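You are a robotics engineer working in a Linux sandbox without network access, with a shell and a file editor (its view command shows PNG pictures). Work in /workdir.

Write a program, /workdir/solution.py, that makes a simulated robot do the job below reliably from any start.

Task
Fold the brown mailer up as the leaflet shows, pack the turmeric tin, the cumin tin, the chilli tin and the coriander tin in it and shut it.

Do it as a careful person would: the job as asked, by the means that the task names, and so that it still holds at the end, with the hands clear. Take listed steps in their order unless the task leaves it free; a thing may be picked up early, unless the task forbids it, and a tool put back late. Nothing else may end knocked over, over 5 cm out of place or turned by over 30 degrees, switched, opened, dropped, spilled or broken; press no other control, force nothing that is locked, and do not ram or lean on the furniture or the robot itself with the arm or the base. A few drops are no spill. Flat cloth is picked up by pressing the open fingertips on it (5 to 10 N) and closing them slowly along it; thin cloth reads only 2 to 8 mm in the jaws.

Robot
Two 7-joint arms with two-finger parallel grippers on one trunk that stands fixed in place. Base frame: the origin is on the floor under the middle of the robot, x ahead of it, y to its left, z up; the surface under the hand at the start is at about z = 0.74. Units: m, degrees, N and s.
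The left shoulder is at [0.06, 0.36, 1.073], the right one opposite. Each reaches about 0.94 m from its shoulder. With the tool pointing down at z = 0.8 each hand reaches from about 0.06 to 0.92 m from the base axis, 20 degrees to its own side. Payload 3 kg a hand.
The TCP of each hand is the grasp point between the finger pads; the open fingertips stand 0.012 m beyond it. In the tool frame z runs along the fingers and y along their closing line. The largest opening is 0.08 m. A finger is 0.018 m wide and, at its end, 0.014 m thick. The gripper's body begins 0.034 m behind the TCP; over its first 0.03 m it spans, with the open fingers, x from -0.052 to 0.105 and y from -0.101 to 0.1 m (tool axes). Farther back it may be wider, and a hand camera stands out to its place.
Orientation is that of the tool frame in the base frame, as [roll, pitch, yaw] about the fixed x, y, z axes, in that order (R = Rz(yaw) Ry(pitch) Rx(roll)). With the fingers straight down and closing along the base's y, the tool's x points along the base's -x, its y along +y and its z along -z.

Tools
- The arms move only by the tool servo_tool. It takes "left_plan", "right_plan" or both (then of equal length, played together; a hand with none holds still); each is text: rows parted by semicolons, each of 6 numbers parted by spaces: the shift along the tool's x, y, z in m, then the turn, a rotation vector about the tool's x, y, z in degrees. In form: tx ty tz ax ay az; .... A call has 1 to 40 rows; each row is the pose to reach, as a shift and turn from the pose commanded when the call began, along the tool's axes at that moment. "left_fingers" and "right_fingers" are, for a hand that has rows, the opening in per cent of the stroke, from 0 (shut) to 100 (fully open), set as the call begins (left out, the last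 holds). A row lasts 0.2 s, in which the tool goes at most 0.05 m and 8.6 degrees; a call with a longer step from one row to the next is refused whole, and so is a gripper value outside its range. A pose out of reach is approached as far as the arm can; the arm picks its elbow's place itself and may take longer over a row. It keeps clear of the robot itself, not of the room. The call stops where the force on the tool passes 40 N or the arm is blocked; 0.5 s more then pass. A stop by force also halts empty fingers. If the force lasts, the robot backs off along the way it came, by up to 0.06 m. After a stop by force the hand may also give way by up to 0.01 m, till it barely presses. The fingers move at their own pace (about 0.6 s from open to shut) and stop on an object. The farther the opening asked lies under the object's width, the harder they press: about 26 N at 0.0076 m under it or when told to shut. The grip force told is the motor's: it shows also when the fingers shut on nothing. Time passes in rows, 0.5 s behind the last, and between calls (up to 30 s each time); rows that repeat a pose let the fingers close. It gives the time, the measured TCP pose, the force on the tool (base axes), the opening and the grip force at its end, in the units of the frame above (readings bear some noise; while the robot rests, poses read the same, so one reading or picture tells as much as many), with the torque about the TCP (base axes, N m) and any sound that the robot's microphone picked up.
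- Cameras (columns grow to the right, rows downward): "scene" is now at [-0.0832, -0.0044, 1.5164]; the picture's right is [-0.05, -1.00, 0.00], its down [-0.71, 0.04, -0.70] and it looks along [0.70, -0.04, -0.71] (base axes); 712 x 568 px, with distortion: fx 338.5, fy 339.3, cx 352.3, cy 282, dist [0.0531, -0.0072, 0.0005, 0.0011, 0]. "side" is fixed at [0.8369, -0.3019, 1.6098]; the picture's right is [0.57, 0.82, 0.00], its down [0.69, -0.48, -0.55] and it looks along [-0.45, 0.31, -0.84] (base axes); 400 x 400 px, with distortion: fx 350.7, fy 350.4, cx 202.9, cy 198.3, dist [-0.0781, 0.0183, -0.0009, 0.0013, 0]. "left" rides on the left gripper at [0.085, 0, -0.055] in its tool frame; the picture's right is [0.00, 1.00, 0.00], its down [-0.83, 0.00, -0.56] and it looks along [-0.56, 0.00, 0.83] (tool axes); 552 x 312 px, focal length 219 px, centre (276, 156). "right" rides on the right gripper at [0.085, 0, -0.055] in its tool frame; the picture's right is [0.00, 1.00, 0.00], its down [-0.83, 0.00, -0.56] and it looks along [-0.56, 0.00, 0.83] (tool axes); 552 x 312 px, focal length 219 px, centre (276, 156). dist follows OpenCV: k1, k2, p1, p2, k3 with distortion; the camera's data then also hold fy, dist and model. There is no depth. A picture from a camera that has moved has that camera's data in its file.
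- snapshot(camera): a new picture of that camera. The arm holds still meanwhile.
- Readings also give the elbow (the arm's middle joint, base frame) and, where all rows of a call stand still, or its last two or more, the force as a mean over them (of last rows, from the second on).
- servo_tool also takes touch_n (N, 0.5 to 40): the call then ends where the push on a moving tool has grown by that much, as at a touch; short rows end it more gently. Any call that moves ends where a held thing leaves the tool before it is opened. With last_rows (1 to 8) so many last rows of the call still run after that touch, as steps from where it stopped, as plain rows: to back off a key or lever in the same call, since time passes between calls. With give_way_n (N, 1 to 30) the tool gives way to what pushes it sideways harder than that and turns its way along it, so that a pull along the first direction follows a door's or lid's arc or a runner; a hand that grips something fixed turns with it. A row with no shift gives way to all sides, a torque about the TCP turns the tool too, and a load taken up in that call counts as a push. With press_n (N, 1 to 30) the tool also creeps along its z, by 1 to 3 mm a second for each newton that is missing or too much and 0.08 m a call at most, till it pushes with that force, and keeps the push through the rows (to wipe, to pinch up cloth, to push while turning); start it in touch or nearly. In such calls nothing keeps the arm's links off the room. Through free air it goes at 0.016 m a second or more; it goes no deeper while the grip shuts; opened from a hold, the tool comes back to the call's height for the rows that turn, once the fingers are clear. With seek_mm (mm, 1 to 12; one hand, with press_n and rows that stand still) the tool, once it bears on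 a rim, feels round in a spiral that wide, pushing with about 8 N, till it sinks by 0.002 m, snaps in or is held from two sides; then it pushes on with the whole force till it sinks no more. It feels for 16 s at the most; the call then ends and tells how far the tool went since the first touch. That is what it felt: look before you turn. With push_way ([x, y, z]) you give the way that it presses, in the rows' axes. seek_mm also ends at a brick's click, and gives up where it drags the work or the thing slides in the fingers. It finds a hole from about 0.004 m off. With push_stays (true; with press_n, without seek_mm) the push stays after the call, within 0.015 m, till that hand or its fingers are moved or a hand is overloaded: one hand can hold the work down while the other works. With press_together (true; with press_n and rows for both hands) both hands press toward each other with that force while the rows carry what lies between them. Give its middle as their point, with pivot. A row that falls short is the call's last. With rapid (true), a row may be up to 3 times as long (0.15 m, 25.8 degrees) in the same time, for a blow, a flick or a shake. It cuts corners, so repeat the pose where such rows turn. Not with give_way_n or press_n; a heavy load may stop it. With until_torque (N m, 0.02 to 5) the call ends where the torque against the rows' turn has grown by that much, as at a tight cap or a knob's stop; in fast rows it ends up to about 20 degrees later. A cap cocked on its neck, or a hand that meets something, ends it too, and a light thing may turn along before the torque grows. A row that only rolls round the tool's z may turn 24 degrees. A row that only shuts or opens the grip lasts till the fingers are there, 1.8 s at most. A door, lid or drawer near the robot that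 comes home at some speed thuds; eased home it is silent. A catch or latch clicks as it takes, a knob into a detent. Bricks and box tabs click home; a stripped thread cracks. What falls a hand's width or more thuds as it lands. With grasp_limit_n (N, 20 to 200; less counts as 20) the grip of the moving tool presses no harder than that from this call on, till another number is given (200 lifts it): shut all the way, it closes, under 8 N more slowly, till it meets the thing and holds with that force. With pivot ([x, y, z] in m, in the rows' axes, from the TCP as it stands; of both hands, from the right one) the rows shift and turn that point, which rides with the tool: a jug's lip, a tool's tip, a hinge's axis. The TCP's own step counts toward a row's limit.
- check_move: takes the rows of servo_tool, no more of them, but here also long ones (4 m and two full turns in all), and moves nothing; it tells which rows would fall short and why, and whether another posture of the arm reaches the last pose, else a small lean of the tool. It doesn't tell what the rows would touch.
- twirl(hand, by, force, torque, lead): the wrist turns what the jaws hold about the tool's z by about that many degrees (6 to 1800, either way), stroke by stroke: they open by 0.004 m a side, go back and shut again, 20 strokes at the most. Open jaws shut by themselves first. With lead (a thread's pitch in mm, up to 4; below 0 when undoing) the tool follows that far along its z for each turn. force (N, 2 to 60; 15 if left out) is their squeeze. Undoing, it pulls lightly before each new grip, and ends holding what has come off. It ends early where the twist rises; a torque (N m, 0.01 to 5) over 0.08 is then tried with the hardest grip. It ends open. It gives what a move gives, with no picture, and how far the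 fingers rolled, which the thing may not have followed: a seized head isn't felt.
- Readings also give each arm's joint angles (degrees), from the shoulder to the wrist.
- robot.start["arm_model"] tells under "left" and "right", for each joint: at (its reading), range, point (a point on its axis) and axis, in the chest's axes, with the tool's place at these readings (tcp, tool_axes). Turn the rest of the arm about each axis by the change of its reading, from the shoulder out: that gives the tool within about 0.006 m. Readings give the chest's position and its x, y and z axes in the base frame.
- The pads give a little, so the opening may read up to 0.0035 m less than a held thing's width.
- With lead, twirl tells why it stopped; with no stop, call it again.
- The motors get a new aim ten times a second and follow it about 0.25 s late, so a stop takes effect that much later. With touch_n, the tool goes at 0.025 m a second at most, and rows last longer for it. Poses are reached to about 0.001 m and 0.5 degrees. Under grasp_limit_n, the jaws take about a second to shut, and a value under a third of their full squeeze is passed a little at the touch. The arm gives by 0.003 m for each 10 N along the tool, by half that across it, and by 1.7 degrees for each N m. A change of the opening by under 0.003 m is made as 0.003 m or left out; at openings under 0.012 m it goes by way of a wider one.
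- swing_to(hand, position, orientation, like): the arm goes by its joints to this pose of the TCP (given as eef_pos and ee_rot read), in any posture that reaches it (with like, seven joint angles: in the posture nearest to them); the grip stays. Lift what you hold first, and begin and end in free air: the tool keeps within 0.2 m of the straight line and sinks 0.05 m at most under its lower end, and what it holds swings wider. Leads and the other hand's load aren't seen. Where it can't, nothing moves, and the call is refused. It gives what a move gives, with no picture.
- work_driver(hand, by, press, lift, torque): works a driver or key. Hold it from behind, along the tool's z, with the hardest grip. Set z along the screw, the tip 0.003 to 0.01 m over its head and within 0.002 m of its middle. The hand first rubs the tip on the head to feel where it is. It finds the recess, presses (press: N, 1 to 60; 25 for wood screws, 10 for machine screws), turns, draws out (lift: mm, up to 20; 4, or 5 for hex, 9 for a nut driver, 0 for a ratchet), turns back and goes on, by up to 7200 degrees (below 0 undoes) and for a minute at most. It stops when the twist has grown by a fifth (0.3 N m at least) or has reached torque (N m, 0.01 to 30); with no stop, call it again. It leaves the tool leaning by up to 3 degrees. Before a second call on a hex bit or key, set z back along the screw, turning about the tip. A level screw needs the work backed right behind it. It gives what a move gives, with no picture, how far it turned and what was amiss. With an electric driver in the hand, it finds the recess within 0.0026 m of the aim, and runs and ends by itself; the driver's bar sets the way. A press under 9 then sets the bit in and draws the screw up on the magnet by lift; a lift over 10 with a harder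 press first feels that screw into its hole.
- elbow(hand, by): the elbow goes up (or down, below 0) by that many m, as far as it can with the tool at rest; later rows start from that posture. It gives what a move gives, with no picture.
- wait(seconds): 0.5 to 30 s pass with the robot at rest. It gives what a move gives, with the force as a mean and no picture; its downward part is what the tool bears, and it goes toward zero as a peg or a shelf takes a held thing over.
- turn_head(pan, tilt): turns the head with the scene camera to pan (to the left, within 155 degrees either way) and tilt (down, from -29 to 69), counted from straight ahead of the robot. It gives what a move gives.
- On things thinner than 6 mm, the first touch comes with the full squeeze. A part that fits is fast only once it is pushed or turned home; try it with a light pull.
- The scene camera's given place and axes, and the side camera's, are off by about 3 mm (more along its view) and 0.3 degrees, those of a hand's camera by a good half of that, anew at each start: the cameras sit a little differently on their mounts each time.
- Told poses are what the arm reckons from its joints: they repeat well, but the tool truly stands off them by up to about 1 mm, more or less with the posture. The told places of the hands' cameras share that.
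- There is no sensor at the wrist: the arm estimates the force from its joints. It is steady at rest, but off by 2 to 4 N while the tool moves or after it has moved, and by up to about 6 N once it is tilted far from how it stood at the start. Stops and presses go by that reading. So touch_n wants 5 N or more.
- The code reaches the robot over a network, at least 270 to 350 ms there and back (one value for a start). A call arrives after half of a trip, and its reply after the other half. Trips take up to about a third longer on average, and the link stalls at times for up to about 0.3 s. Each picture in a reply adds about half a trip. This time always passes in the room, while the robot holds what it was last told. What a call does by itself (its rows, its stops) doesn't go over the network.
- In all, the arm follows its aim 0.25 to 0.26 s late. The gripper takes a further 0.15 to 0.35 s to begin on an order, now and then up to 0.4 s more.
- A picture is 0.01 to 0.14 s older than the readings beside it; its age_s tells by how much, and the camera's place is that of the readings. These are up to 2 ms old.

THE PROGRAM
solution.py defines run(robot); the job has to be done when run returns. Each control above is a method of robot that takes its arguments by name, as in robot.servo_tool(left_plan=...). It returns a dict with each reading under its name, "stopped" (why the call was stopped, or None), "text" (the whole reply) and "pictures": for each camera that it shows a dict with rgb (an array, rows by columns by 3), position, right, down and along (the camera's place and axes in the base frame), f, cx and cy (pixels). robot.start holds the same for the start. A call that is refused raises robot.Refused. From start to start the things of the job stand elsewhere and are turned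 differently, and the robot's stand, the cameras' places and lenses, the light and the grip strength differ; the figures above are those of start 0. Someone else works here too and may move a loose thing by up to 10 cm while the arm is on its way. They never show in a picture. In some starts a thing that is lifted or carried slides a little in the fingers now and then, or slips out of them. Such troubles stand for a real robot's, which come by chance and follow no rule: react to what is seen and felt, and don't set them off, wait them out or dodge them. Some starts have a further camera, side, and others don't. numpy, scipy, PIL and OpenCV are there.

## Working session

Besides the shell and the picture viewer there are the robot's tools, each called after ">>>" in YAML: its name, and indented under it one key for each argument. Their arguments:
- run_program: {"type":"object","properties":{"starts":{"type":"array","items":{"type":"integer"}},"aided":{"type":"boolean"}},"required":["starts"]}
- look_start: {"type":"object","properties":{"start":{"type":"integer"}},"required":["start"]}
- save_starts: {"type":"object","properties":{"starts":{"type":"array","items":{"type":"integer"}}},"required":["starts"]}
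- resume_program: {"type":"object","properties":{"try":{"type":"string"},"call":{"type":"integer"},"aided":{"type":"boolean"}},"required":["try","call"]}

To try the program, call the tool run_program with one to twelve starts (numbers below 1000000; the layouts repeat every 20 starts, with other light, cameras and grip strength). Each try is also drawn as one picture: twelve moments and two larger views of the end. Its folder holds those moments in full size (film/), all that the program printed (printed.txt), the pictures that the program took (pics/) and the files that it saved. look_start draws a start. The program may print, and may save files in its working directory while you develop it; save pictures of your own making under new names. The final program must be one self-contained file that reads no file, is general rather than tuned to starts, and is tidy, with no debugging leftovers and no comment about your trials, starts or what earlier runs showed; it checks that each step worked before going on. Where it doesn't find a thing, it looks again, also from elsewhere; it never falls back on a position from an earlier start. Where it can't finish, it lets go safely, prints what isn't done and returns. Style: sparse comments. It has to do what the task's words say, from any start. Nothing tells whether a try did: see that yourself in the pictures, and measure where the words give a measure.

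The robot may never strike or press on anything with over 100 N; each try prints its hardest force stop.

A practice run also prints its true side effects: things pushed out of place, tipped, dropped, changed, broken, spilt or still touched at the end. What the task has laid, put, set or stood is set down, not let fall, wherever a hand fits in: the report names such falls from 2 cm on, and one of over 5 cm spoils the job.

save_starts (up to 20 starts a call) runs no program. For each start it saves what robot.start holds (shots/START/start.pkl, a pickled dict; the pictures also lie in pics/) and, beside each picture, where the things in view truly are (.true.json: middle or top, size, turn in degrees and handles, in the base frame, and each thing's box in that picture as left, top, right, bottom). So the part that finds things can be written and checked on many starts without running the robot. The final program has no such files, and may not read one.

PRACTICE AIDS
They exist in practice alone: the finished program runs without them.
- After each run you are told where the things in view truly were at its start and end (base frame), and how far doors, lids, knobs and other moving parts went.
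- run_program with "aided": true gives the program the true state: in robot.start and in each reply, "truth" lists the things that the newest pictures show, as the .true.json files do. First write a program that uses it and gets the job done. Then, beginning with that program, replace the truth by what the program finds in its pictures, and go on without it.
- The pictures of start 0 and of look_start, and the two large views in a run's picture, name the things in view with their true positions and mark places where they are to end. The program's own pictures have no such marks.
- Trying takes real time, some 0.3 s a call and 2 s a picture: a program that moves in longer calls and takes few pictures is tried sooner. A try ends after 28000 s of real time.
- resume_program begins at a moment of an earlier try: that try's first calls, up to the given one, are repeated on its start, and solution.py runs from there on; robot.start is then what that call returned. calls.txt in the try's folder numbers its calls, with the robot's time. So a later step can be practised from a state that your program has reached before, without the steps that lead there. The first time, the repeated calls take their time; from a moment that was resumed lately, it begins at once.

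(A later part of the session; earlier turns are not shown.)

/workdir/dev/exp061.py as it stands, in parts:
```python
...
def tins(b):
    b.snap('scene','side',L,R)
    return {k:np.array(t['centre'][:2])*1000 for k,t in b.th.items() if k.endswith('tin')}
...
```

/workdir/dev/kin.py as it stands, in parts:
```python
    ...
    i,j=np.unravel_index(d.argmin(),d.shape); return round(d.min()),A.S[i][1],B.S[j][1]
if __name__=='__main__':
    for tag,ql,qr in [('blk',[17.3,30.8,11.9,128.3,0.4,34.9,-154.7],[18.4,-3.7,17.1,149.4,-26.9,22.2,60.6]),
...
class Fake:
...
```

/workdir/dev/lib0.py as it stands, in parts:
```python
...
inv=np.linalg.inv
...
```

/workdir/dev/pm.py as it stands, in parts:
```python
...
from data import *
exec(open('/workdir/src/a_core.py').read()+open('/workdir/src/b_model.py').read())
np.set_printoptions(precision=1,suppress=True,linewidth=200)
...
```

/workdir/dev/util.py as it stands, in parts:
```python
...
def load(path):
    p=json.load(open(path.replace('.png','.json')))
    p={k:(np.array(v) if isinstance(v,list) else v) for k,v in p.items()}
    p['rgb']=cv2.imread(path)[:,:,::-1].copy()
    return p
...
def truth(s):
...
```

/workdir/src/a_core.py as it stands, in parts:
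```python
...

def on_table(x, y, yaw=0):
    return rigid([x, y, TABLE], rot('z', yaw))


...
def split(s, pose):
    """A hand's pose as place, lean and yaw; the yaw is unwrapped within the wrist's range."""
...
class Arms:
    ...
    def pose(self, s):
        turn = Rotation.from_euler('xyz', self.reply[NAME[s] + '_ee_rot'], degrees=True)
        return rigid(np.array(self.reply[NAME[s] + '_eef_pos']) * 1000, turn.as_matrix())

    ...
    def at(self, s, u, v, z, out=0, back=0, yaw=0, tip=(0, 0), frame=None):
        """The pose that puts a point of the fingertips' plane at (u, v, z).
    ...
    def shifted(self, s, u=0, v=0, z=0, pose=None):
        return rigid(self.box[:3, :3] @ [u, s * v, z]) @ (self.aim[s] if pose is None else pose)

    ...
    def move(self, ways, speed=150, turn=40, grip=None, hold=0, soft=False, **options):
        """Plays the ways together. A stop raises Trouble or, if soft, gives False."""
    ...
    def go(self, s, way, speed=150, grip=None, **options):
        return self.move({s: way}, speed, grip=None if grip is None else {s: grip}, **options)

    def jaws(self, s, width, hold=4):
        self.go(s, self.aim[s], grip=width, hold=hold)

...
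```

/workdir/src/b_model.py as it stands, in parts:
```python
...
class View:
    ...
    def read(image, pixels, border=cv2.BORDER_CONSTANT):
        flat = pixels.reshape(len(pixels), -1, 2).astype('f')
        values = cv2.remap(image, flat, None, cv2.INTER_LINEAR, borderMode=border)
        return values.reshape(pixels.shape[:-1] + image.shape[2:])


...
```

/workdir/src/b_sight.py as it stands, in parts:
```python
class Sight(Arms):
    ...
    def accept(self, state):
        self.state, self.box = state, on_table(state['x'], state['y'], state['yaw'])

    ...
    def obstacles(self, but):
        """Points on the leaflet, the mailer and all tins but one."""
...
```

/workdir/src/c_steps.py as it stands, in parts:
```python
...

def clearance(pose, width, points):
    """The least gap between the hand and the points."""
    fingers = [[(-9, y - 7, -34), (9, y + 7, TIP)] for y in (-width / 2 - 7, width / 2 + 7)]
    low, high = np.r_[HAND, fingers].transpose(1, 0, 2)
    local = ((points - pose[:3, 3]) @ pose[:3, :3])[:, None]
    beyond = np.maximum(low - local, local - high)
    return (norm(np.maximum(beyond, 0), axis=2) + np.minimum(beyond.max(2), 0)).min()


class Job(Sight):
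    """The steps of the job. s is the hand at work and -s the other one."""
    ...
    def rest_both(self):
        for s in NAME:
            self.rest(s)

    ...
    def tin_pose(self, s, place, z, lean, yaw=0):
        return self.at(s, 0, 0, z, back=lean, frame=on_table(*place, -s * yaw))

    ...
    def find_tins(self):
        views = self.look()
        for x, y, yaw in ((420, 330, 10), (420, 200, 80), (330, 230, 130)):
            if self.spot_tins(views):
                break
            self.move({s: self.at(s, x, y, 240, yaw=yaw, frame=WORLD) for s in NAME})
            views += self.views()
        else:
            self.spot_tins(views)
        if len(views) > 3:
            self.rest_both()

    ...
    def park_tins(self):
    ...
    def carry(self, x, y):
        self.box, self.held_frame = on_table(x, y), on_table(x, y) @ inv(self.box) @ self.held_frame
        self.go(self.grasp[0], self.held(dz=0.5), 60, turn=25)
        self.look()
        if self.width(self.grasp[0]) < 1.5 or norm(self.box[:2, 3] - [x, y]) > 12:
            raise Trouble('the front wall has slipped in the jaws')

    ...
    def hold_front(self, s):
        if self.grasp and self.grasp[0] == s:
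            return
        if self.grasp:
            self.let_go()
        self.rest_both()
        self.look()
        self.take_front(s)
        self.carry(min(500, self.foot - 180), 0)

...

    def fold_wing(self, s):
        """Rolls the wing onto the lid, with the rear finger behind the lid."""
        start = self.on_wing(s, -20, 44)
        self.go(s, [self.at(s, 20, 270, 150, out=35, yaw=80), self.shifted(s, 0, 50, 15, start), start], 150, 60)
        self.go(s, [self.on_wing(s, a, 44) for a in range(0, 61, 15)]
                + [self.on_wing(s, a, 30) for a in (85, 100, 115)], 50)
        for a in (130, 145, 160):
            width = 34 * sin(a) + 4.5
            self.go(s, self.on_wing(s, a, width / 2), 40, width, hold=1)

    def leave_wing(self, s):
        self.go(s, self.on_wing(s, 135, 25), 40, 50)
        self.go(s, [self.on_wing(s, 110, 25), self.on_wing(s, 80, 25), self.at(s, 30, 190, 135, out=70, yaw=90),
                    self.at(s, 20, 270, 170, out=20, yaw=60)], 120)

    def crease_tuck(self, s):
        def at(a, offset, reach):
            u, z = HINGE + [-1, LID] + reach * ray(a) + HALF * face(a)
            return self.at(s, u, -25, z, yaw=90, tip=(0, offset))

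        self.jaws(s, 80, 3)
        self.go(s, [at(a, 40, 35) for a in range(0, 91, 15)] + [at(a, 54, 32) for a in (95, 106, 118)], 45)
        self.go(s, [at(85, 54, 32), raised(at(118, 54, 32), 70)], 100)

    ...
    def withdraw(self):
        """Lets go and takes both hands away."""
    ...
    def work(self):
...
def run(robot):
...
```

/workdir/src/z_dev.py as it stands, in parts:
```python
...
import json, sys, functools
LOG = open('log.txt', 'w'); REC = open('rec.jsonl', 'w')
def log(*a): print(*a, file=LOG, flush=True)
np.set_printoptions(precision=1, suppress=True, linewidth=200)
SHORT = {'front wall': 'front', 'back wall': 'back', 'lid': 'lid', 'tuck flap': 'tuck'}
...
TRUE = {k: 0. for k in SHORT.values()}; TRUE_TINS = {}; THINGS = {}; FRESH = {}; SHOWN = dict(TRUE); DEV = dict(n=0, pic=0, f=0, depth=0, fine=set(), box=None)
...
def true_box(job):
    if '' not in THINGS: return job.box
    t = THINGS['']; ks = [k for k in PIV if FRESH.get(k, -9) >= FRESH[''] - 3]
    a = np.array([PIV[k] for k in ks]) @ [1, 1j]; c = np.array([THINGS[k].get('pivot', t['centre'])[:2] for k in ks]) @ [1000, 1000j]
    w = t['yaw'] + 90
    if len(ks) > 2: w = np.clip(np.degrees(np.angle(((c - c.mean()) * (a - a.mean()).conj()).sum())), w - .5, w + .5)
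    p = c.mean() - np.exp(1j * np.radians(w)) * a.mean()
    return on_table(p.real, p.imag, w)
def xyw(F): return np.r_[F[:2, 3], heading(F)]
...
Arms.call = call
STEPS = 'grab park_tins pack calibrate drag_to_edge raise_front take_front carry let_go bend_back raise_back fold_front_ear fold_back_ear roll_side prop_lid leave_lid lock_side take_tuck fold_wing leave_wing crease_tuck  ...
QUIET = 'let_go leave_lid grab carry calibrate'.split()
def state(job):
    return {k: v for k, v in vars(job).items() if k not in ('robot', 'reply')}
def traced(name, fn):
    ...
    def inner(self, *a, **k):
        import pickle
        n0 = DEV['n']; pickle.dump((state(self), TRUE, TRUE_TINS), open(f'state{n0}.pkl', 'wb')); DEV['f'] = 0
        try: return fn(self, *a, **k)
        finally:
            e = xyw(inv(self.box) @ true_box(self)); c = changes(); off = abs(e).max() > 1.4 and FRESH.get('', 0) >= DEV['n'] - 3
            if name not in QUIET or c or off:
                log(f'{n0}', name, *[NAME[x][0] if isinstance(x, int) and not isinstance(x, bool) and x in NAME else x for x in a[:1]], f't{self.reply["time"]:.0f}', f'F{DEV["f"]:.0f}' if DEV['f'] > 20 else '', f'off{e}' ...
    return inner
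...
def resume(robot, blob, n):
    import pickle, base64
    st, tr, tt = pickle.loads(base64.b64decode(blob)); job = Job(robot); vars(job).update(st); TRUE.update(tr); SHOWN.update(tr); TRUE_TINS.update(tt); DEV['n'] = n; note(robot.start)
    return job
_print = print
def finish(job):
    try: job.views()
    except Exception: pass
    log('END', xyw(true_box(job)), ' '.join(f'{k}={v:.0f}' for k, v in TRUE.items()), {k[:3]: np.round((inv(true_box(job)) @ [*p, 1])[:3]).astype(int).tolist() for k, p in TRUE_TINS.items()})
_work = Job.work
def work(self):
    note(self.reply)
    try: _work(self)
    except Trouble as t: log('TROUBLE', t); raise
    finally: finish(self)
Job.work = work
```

```bash
cd /workdir && cat > dev/b.py <<'E'
#!/usr/bin/env python3
"""b.py sight|final [fine=a,b] [RUN CALL  (body of the resumed main on stdin; j is the job)]"""
import sys,glob,base64,textwrap
a=sys.argv[1:]; mode=a.pop(0); rd=lambda f:open('/workdir/src/'+f).read()
src=rd('a_core.py')+rd('b_model.py')+rd('b_sight.py')+rd('c_steps.py')
if mode!='final':
    src+=rd('z_dev.py')
    if a and a[0].startswith('fine='): src+=f"DEV['fine']=set({a.pop(0)[5:].split(',')})\n"
    if a:
        d=glob.glob(f'/workdir/runs/{a[0]}*')[0]; blob=base64.b64encode(open(f'{d}/state{a[1]}.pkl','rb').read())
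        src+=f"def run(robot):\n    j=resume(robot,{blob},{a[1]})\n    try:\n"+textwrap.indent(sys.stdin.read(),' '*8)+"    except Trouble as t: log('TROUBLE',t)\n    finish(j)\n"
compile(src,'s','exec'); open('/workdir/solution.py','w').write(src)
E
mv src/b_truth.py dev/b_truth_old.py
python3 - <<'E'
import re
p='/workdir/src/z_dev.py'; s=open(p).read()
s=s.replace("""STEPS = 'grab park_tins pack calibrate drag_to_edge raise_front take_front carry let_go bend_back raise_back fold_front_ear fold_back_ear roll_side prop_lid leave_lid lock_side take_tuck fold_wing leave_wing crease_tuck pin_box shut_lid'.split()
QUIET = 'let_go leave_lid grab carry calibrate'.split()""","""STEPS = 'survey grab park pack drag_to_edge raise_front take_front carry let_go bend_back push_back raise_back fold_ear roll_side prop_lid leave_lid lock_side fold_side pack_tins take_tuck fold_wing leave_wing crease_tuck fold_flaps pin_box shut_lid shut withdraw'.split()
QUIET = 'let_go leave_lid grab carry take_front prop_lid take_tuck pin_box leave_wing'.split()""")
s=s.replace("""for x in a[:1]], f't""","""for x in a[:2] if not isinstance(x, (list, tuple, float))], f't""")
s=s.replace("""_work = Job.work""","""_look = Sight.look
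def look(self, expected=()):
    before = self.box; import time; t = time.process_time()
    try: return _look(self, expected)
    finally:
        e = xyw(inv(self.box) @ true_box(self)) * bool(THINGS); d = xyw(inv(before) @ self.box); t = time.process_time() - t
        a = [f'{SHORT[k]}:{self.state[k]:.0f}' + (f'/{TRUE[SHORT[k]]:.0f}' if THINGS else '') for k in SHORT if k in dict(expected) or THINGS and abs(self.state[k] - TRUE[SHORT[k]]) > 6 and FRESH.get(k, 0) > DEV['n'] - 3]
        if a or abs(e).max() > 1.5 or t > 4 or abs(d).max() > 8 or self.usual < .38:
            log(f'<{DEV["n"]}', *a, f'err{e}' if abs(e).max() > 1.5 else '', f'moved{d}' if abs(d).max() > 8 else '', f'{t:.0f}s' if t > 4 else '', f's{self.usual:.2f}' if self.usual < .38 else '', '>')
Sight.look = look
_spot = Sight.spot_tins
def spot_tins(self, views):
    r = _spot(self, views); e = {k[:3]: round(norm(p - TRUE_TINS[k][:2])) for k, p in self.tins.items() if k in TRUE_TINS and norm(p - TRUE_TINS[k][:2]) > 3}
    if e or not r: log(f'<{DEV["n"]} tins', len(self.tins), e, '>')
    return r
Sight.spot_tins = spot_tins
_work = Job.work""")
s=s.replace("""    except Trouble as t: log('TROUBLE', t); raise
""","""    except Trouble as t: log('TROUBLE', t); raise
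""")
s=s.replace("_print = print\n","")
s=s.replace("""LOG = open('log.txt', 'w'); REC = open('rec.jsonl', 'w')
def log(*a): print(*a, file=LOG, flush=True)""","""LOG = open('log.txt', 'w'); REC = open('rec.jsonl', 'w'); _print = print
def log(*a): _print(*a, file=LOG, flush=True)
def print(*a, **k):
    _print(*a, **k)
    if not k: log('  PRINT', DEV['n'], *a)""")
open(p,'w').write(s)
E
cat > dev/dry.py <<'E'
# dry run of the whole job on the kinematic model: clearances per step
import sys,numpy as np,json
import kin
rd=lambda f:open('/workdir/src/'+f).read()
G={}; exec(rd('a_core.py')+rd('b_model.py')+rd('b_sight.py'),G)
class Sight(G['Sight']):
    def views(s,*a): return []
    def look(s,e=()):
        s.state.update(e); s.state.update(x=s.box[0,3],y=s.box[1,3],yaw=G['heading'](s.box)); return []
    def width(s,h): return s.w
    def spot_tins(s,v): s.n+=1; return s.n>3
    def tin_below(s,h,p): return p
    def survey(s,vs):
        for v in vs: s.move({h:s.at(h,*v[:3],yaw=v[3],frame=G['WORLD']) for h in(1,-1)})
G['Sight']=Sight; exec(rd('c_steps.py'),G); Job=G['Job']; on_table=G['on_table']
def make(edge,foot=None):
    f=kin.Fake(); f.Refused=KeyError; j=Job(f); j.edge=edge; j.foot=foot or edge+425; j.leaflet=(-350,200); j.w=3; j.n=0
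    so=f.servo_tool; f.leaf=[]
    def servo(**a):
        o=so(**a)
        ys,zs=(g.ravel() for g in np.meshgrid(np.linspace(*j.leaflet,40),np.arange(0,280,10))); P=np.c_[j.foot+.4*zs,ys,740+zs]
        f.leaf.append(round(min(G['clearance'](f.c[s],0,P) for s in(1,-1)))); return o
    f.servo_tool=servo
    return f,j
def report(f,name,j4=65):
    r=f.report(); leaf=min(f.leaf+[99]); f.leaf=[]
    if r and (r[1][0]<20 or r[3]<15 or r[5][0]<8 or r[7][0]<5 or r[9]<20 or r[11][0]<j4 or leaf<25): print('  ',name,*r,'leaf',leaf)
def wrap(f,j,names):
    for n in names.split():
        def w(*a,n=n,fn=getattr(j,n),**k):
            if n=='crease_tuck': j.w=3
            r=fn(*a,**k); report(f,n+str(a[:1] if n!='survey' else ''))
            if n=='fold_wing': j.w=8
            if n=='leave_wing': j.w=3
            return r
        setattr(j,n,w)
if __name__=='__main__':
  for edge in map(int,sys.argv[1:]):
    f,j=make(edge); print(edge)
    wrap(f,j,'rest survey find_tins raise_front take_front carry let_go bend_back push_back raise_back fold_front_ear fold_back_ear roll_side prop_lid leave_lid take_tuck fold_wing leave_wing crease_tuck pin_box shut_lid withdraw')
    j.lock_side=lambda s:(j.go(s,j.at(s,-8,90,19)),j.go(s,j.shifted(s,z=70)),report(f,'lock'),1)
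    def drag(): j.box=on_table(edge+88.5,60,-3)
    def pk(): j.tins={k:j.box[:2,3] for k in G['TINS']}
    j.drag_to_edge=drag; j.box=on_table(edge+130,0,0); j.pack_tins=pk
    j.work(); j.withdraw()
E
python3 dev/b.py sight && cd dev && time python3 dry.py 234 310 388
```

```text
234
   find_tins() arms (285, 'l6', 'bulge') stand 306 joint (6, 4, 'r') table (213, 'body') wall -24 j4 (146, 'l') leaf 99
   rest(1,) arms (32, 'body', 'cam') stand 9 joint (6, 4, 'r') table (9, 'box') wall -24 j4 (137, 'l') leaf 89
   let_go() arms (157, 'box', 'box') stand 89 joint (6, 4, 'r') table (41, 'body') wall 101 j4 (136, 'l') leaf 99
   push_back() arms (78, 'l6top', 'body') stand 153 joint (7, 4, 'r') table (71, 'box') wall 70 j4 (96, 'r') leaf 14
   fold_back_ear(-1,) arms (53, 'box', 'body') stand 194 joint (24, 4, 'r') table (7, 'cam') wall 46 j4 (122, 'r') leaf 5
   fold_back_ear(1,) arms (53, 'body', 'box') stand 194 joint (17, 6, 'l') table (7, 'cam') wall 112 j4 (124, 'l') leaf 6
   prop_lid(1,) arms (22, 'box', 'bulge') stand 193 joint (28, 4, 'l') table (72, 'cam') wall 112 j4 (106, 'l') leaf 19
   fold_wing(1,) arms (57, 'box', 'box') stand 296 joint (29, 4, 'l') table (33, 'cam') wall 112 j4 (120, 'l') leaf 14
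   fold_wing(-1,) arms (57, 'box', 'box') stand 296 joint (29, 4, 'r') table (33, 'cam') wall 55 j4 (120, 'r') leaf 14
310
   find_tins() arms (285, 'l6', 'bulge') stand 306 joint (6, 4, 'r') table (213, 'body') wall -24 j4 (146, 'l') leaf 99
   rest(1,) arms (32, 'body', 'cam') stand 44 joint (6, 4, 'r') table (9, 'box') wall -24 j4 (128, 'l') leaf 99
388
   find_tins() arms (285, 'l6', 'bulge') stand 306 joint (6, 4, 'r') table (213, 'body') wall -24 j4 (146, 'l') leaf 99
   rest(1,) arms (32, 'body', 'cam') stand 93 joint (6, 4, 'r') table (9, 'box') wall -24 j4 (114, 'l') leaf 99
   push_back() arms (78, 'l6top', 'body') stand 198 joint (17, 4, 'r') table (71, 'box') wall 69 j4 (62, 'r') leaf 42
real	0m14.363s
user	0m14.365s
sys	0m0.092s
```

```bash
cd /workdir && python3 - <<'E'
p='src/c_steps.py'; s=open(p).read()
s=s.replace("((420, 330, 10), (420, 200, 80), (330, 230, 130))","((440, 310, 10), (440, 200, 70), (460, 200, 120))")
s=s.replace("self.carry(min(500, self.foot - 180), 0)","self.carry(min(500, self.foot - 192), 0)")
open(p,'w').write(s)
E
cd dev && python3 dry.py 234 388; cat > dry2.py <<'E'
from dry import *
import glob
for k in range(20):
    T=json.load(open(glob.glob(f'/workdir/shots/{k}/pics/*scene.true.json')[0])); T=T if isinstance(T,list) else T['things']
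    N={t['name']:t for t in T}
    if k==0: print([ (t['name']) for t in T if 'mailer' not in t['name']], [t for t in T if 'leaf' in t['name']])
    break
E
python3 dry2.py; cat t1.py; cat ev.py; cat util.py
```

```text
234
   rest(1,) arms (32, 'body', 'cam') stand 9 joint (14, 4, 'r') table (9, 'box') wall 60 j4 (138, 'l') leaf 89
   let_go() arms (157, 'box', 'box') stand 89 joint (6, 4, 'r') table (41, 'body') wall 101 j4 (136, 'l') leaf 99
   push_back() arms (78, 'l6top', 'body') stand 153 joint (7, 4, 'r') table (71, 'box') wall 70 j4 (96, 'r') leaf 14
   take_front(1,) arms (256, 'l6top', 'bulge') stand 82 joint (5, 4, 'l') table (75, 'cam') wall 78 j4 (142, 'l') leaf 99
   fold_back_ear(-1,) arms (53, 'box', 'body') stand 184 joint (22, 4, 'r') table (7, 'cam') wall 48 j4 (124, 'r') leaf 16
   fold_back_ear(1,) arms (53, 'body', 'box') stand 184 joint (16, 6, 'l') table (7, 'cam') wall 112 j4 (127, 'l') leaf 17
388
   push_back() arms (78, 'l6top', 'body') stand 198 joint (17, 4, 'r') table (71, 'box') wall 69 j4 (62, 'r') leaf 42
['turmeric tin', 'cumin tin', 'chilli tin', 'coriander tin', 'leaflet', 'leaflet'] [{'name': 'leaflet', 'centre': [0.779, 0.008, 0.887], 'size': [0.42, 0.121, 0.295], 'yaw': -89.0, 'tilt': 0, 'foot_top_z': [0.74, 1.035], 'box': [257, 178, 403, 277]}, {'name': 'leaflet', 'centre': [0.931, -0.225, 0.885], 'size': [0.42, 0.136, 0.29], 'yaw': 90.0, 'tilt': 0, 'foot_top_z': [0.74, 1.03], 'box': [338, 161, 472, 244]}]
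from pm import *
import util
flat={k:0. for k in PANELS}
for i in range(20):
    T=util.truth(i); t=time.time()
    V=[View(c,load(f'/workdir/shots/{i}/pics/000_{c}.png'),None if c=='scene' else 80) for c in('scene','left','right')]
    s=search(V,{**flat,'x':460,'y':0,'yaw':0},160,45); b=T['brown mailer']; t=time.time()-t
    tins={k[:3]:np.array(x['centre'][:2])*1000 for k,x in T.items() if k.endswith(' tin')}
    out=[]
    for p,sc in find_labels(V,s,np.arange(230,920,2),np.arange(-520,480,2)):
        k=min(tins,key=lambda k:norm(tins[k]-p)); c=['tur','cum','chi','cor'][np.argmax(tint(V,s,p))]
        out.append(f'{k}{"" if c==k else "!"+c} {norm(tins[k]-p):.0f} {sc:.2f}' if norm(tins[k]-p)<15 else f'FALSE{p.round()}{sc:.2f}')
    print(i,xyw(s)-[b['centre'][0]*1000,b['centre'][1]*1000,b['yaw']+90],f'{support(V,s):.2f} {t:.0f}s',*out,sep=' | ',flush=True)
from fitshape import *
import sys
for run in sys.argv[1:]:
    V,s=calib({'066':'063'}.get(run,run)); m={k:s[k] for k in MOUNT0}
    for l in looks(run):
        if 'calibrate' in str(l[0]['where']) or 'park' in str(l[0]['where']): continue
        st=tstate(l[2],m); V=[view(d) for d in l]; out=[]
        for vs in (V,V[:1],V[1:2],V[2:]):
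            s2=refine(vs,{**st,'x':st['x']+1.5,'y':st['y']-1.5},{'x':10,'y':10,'yaw':5}); out.append(xyw(s2)-xyw(st))
        print(l[0]['n'],*out,*[f'{Edges(v,s2,1).score(np.zeros(len(Edges(v,s2,1).index)),0):.0f}/{Edges(v,s2,1).weight.sum():.0f}' for v in V])
import json,cv2,numpy as np
def load(path):
    p=json.load(open(path.replace('.png','.json')))
    p={k:(np.array(v) if isinstance(v,list) else v) for k,v in p.items()}
    p['rgb']=cv2.imread(path)[:,:,::-1].copy()
    return p
def project(p,P):
    d=np.asarray(P)-p['position']
    z=d@p['along']; x=d@p['right']/z; y=d@p['down']/z
    if 'dist' in p:
        k1,k2,p1,p2,k3=p['dist']; r=x*x+y*y; g=1+r*(k1+r*(k2+r*k3))
        x,y=x*g+2*p1*x*y+p2*(r+2*x*x),y*g+p1*(r+2*y*y)+2*p2*x*y
    return np.stack([p['cx']+p['f']*x,p['cy']+p.get('fy',p['f'])*y],-1)
import glob
def truth(s):
    th={}
    for f in sorted(glob.glob(f'/workdir/shots/{s}/pics/*.true.json')):
        d=json.load(open(f))
        for t in (d if isinstance(d,list) else d['things']):
            if t['name']=='leaflet':
                if abs(t['yaw']+90)<40: th['L']=t
            else: th[t['name']]=t
    return th
def ortho(p,xr,yr,z=0.74,s=1000):
    X,Y=np.meshgrid(np.arange(xr[1],xr[0],-1/s),np.arange(yr[1],yr[0],-1/s),indexing='ij')
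    q=project(p,np.stack([X,Y,X*0+z],-1)).astype(np.float32)
    return cv2.remap(np.ascontiguousarray(p['rgb'][:,:,::-1]),q[...,0],q[...,1],cv2.INTER_LINEAR)
```

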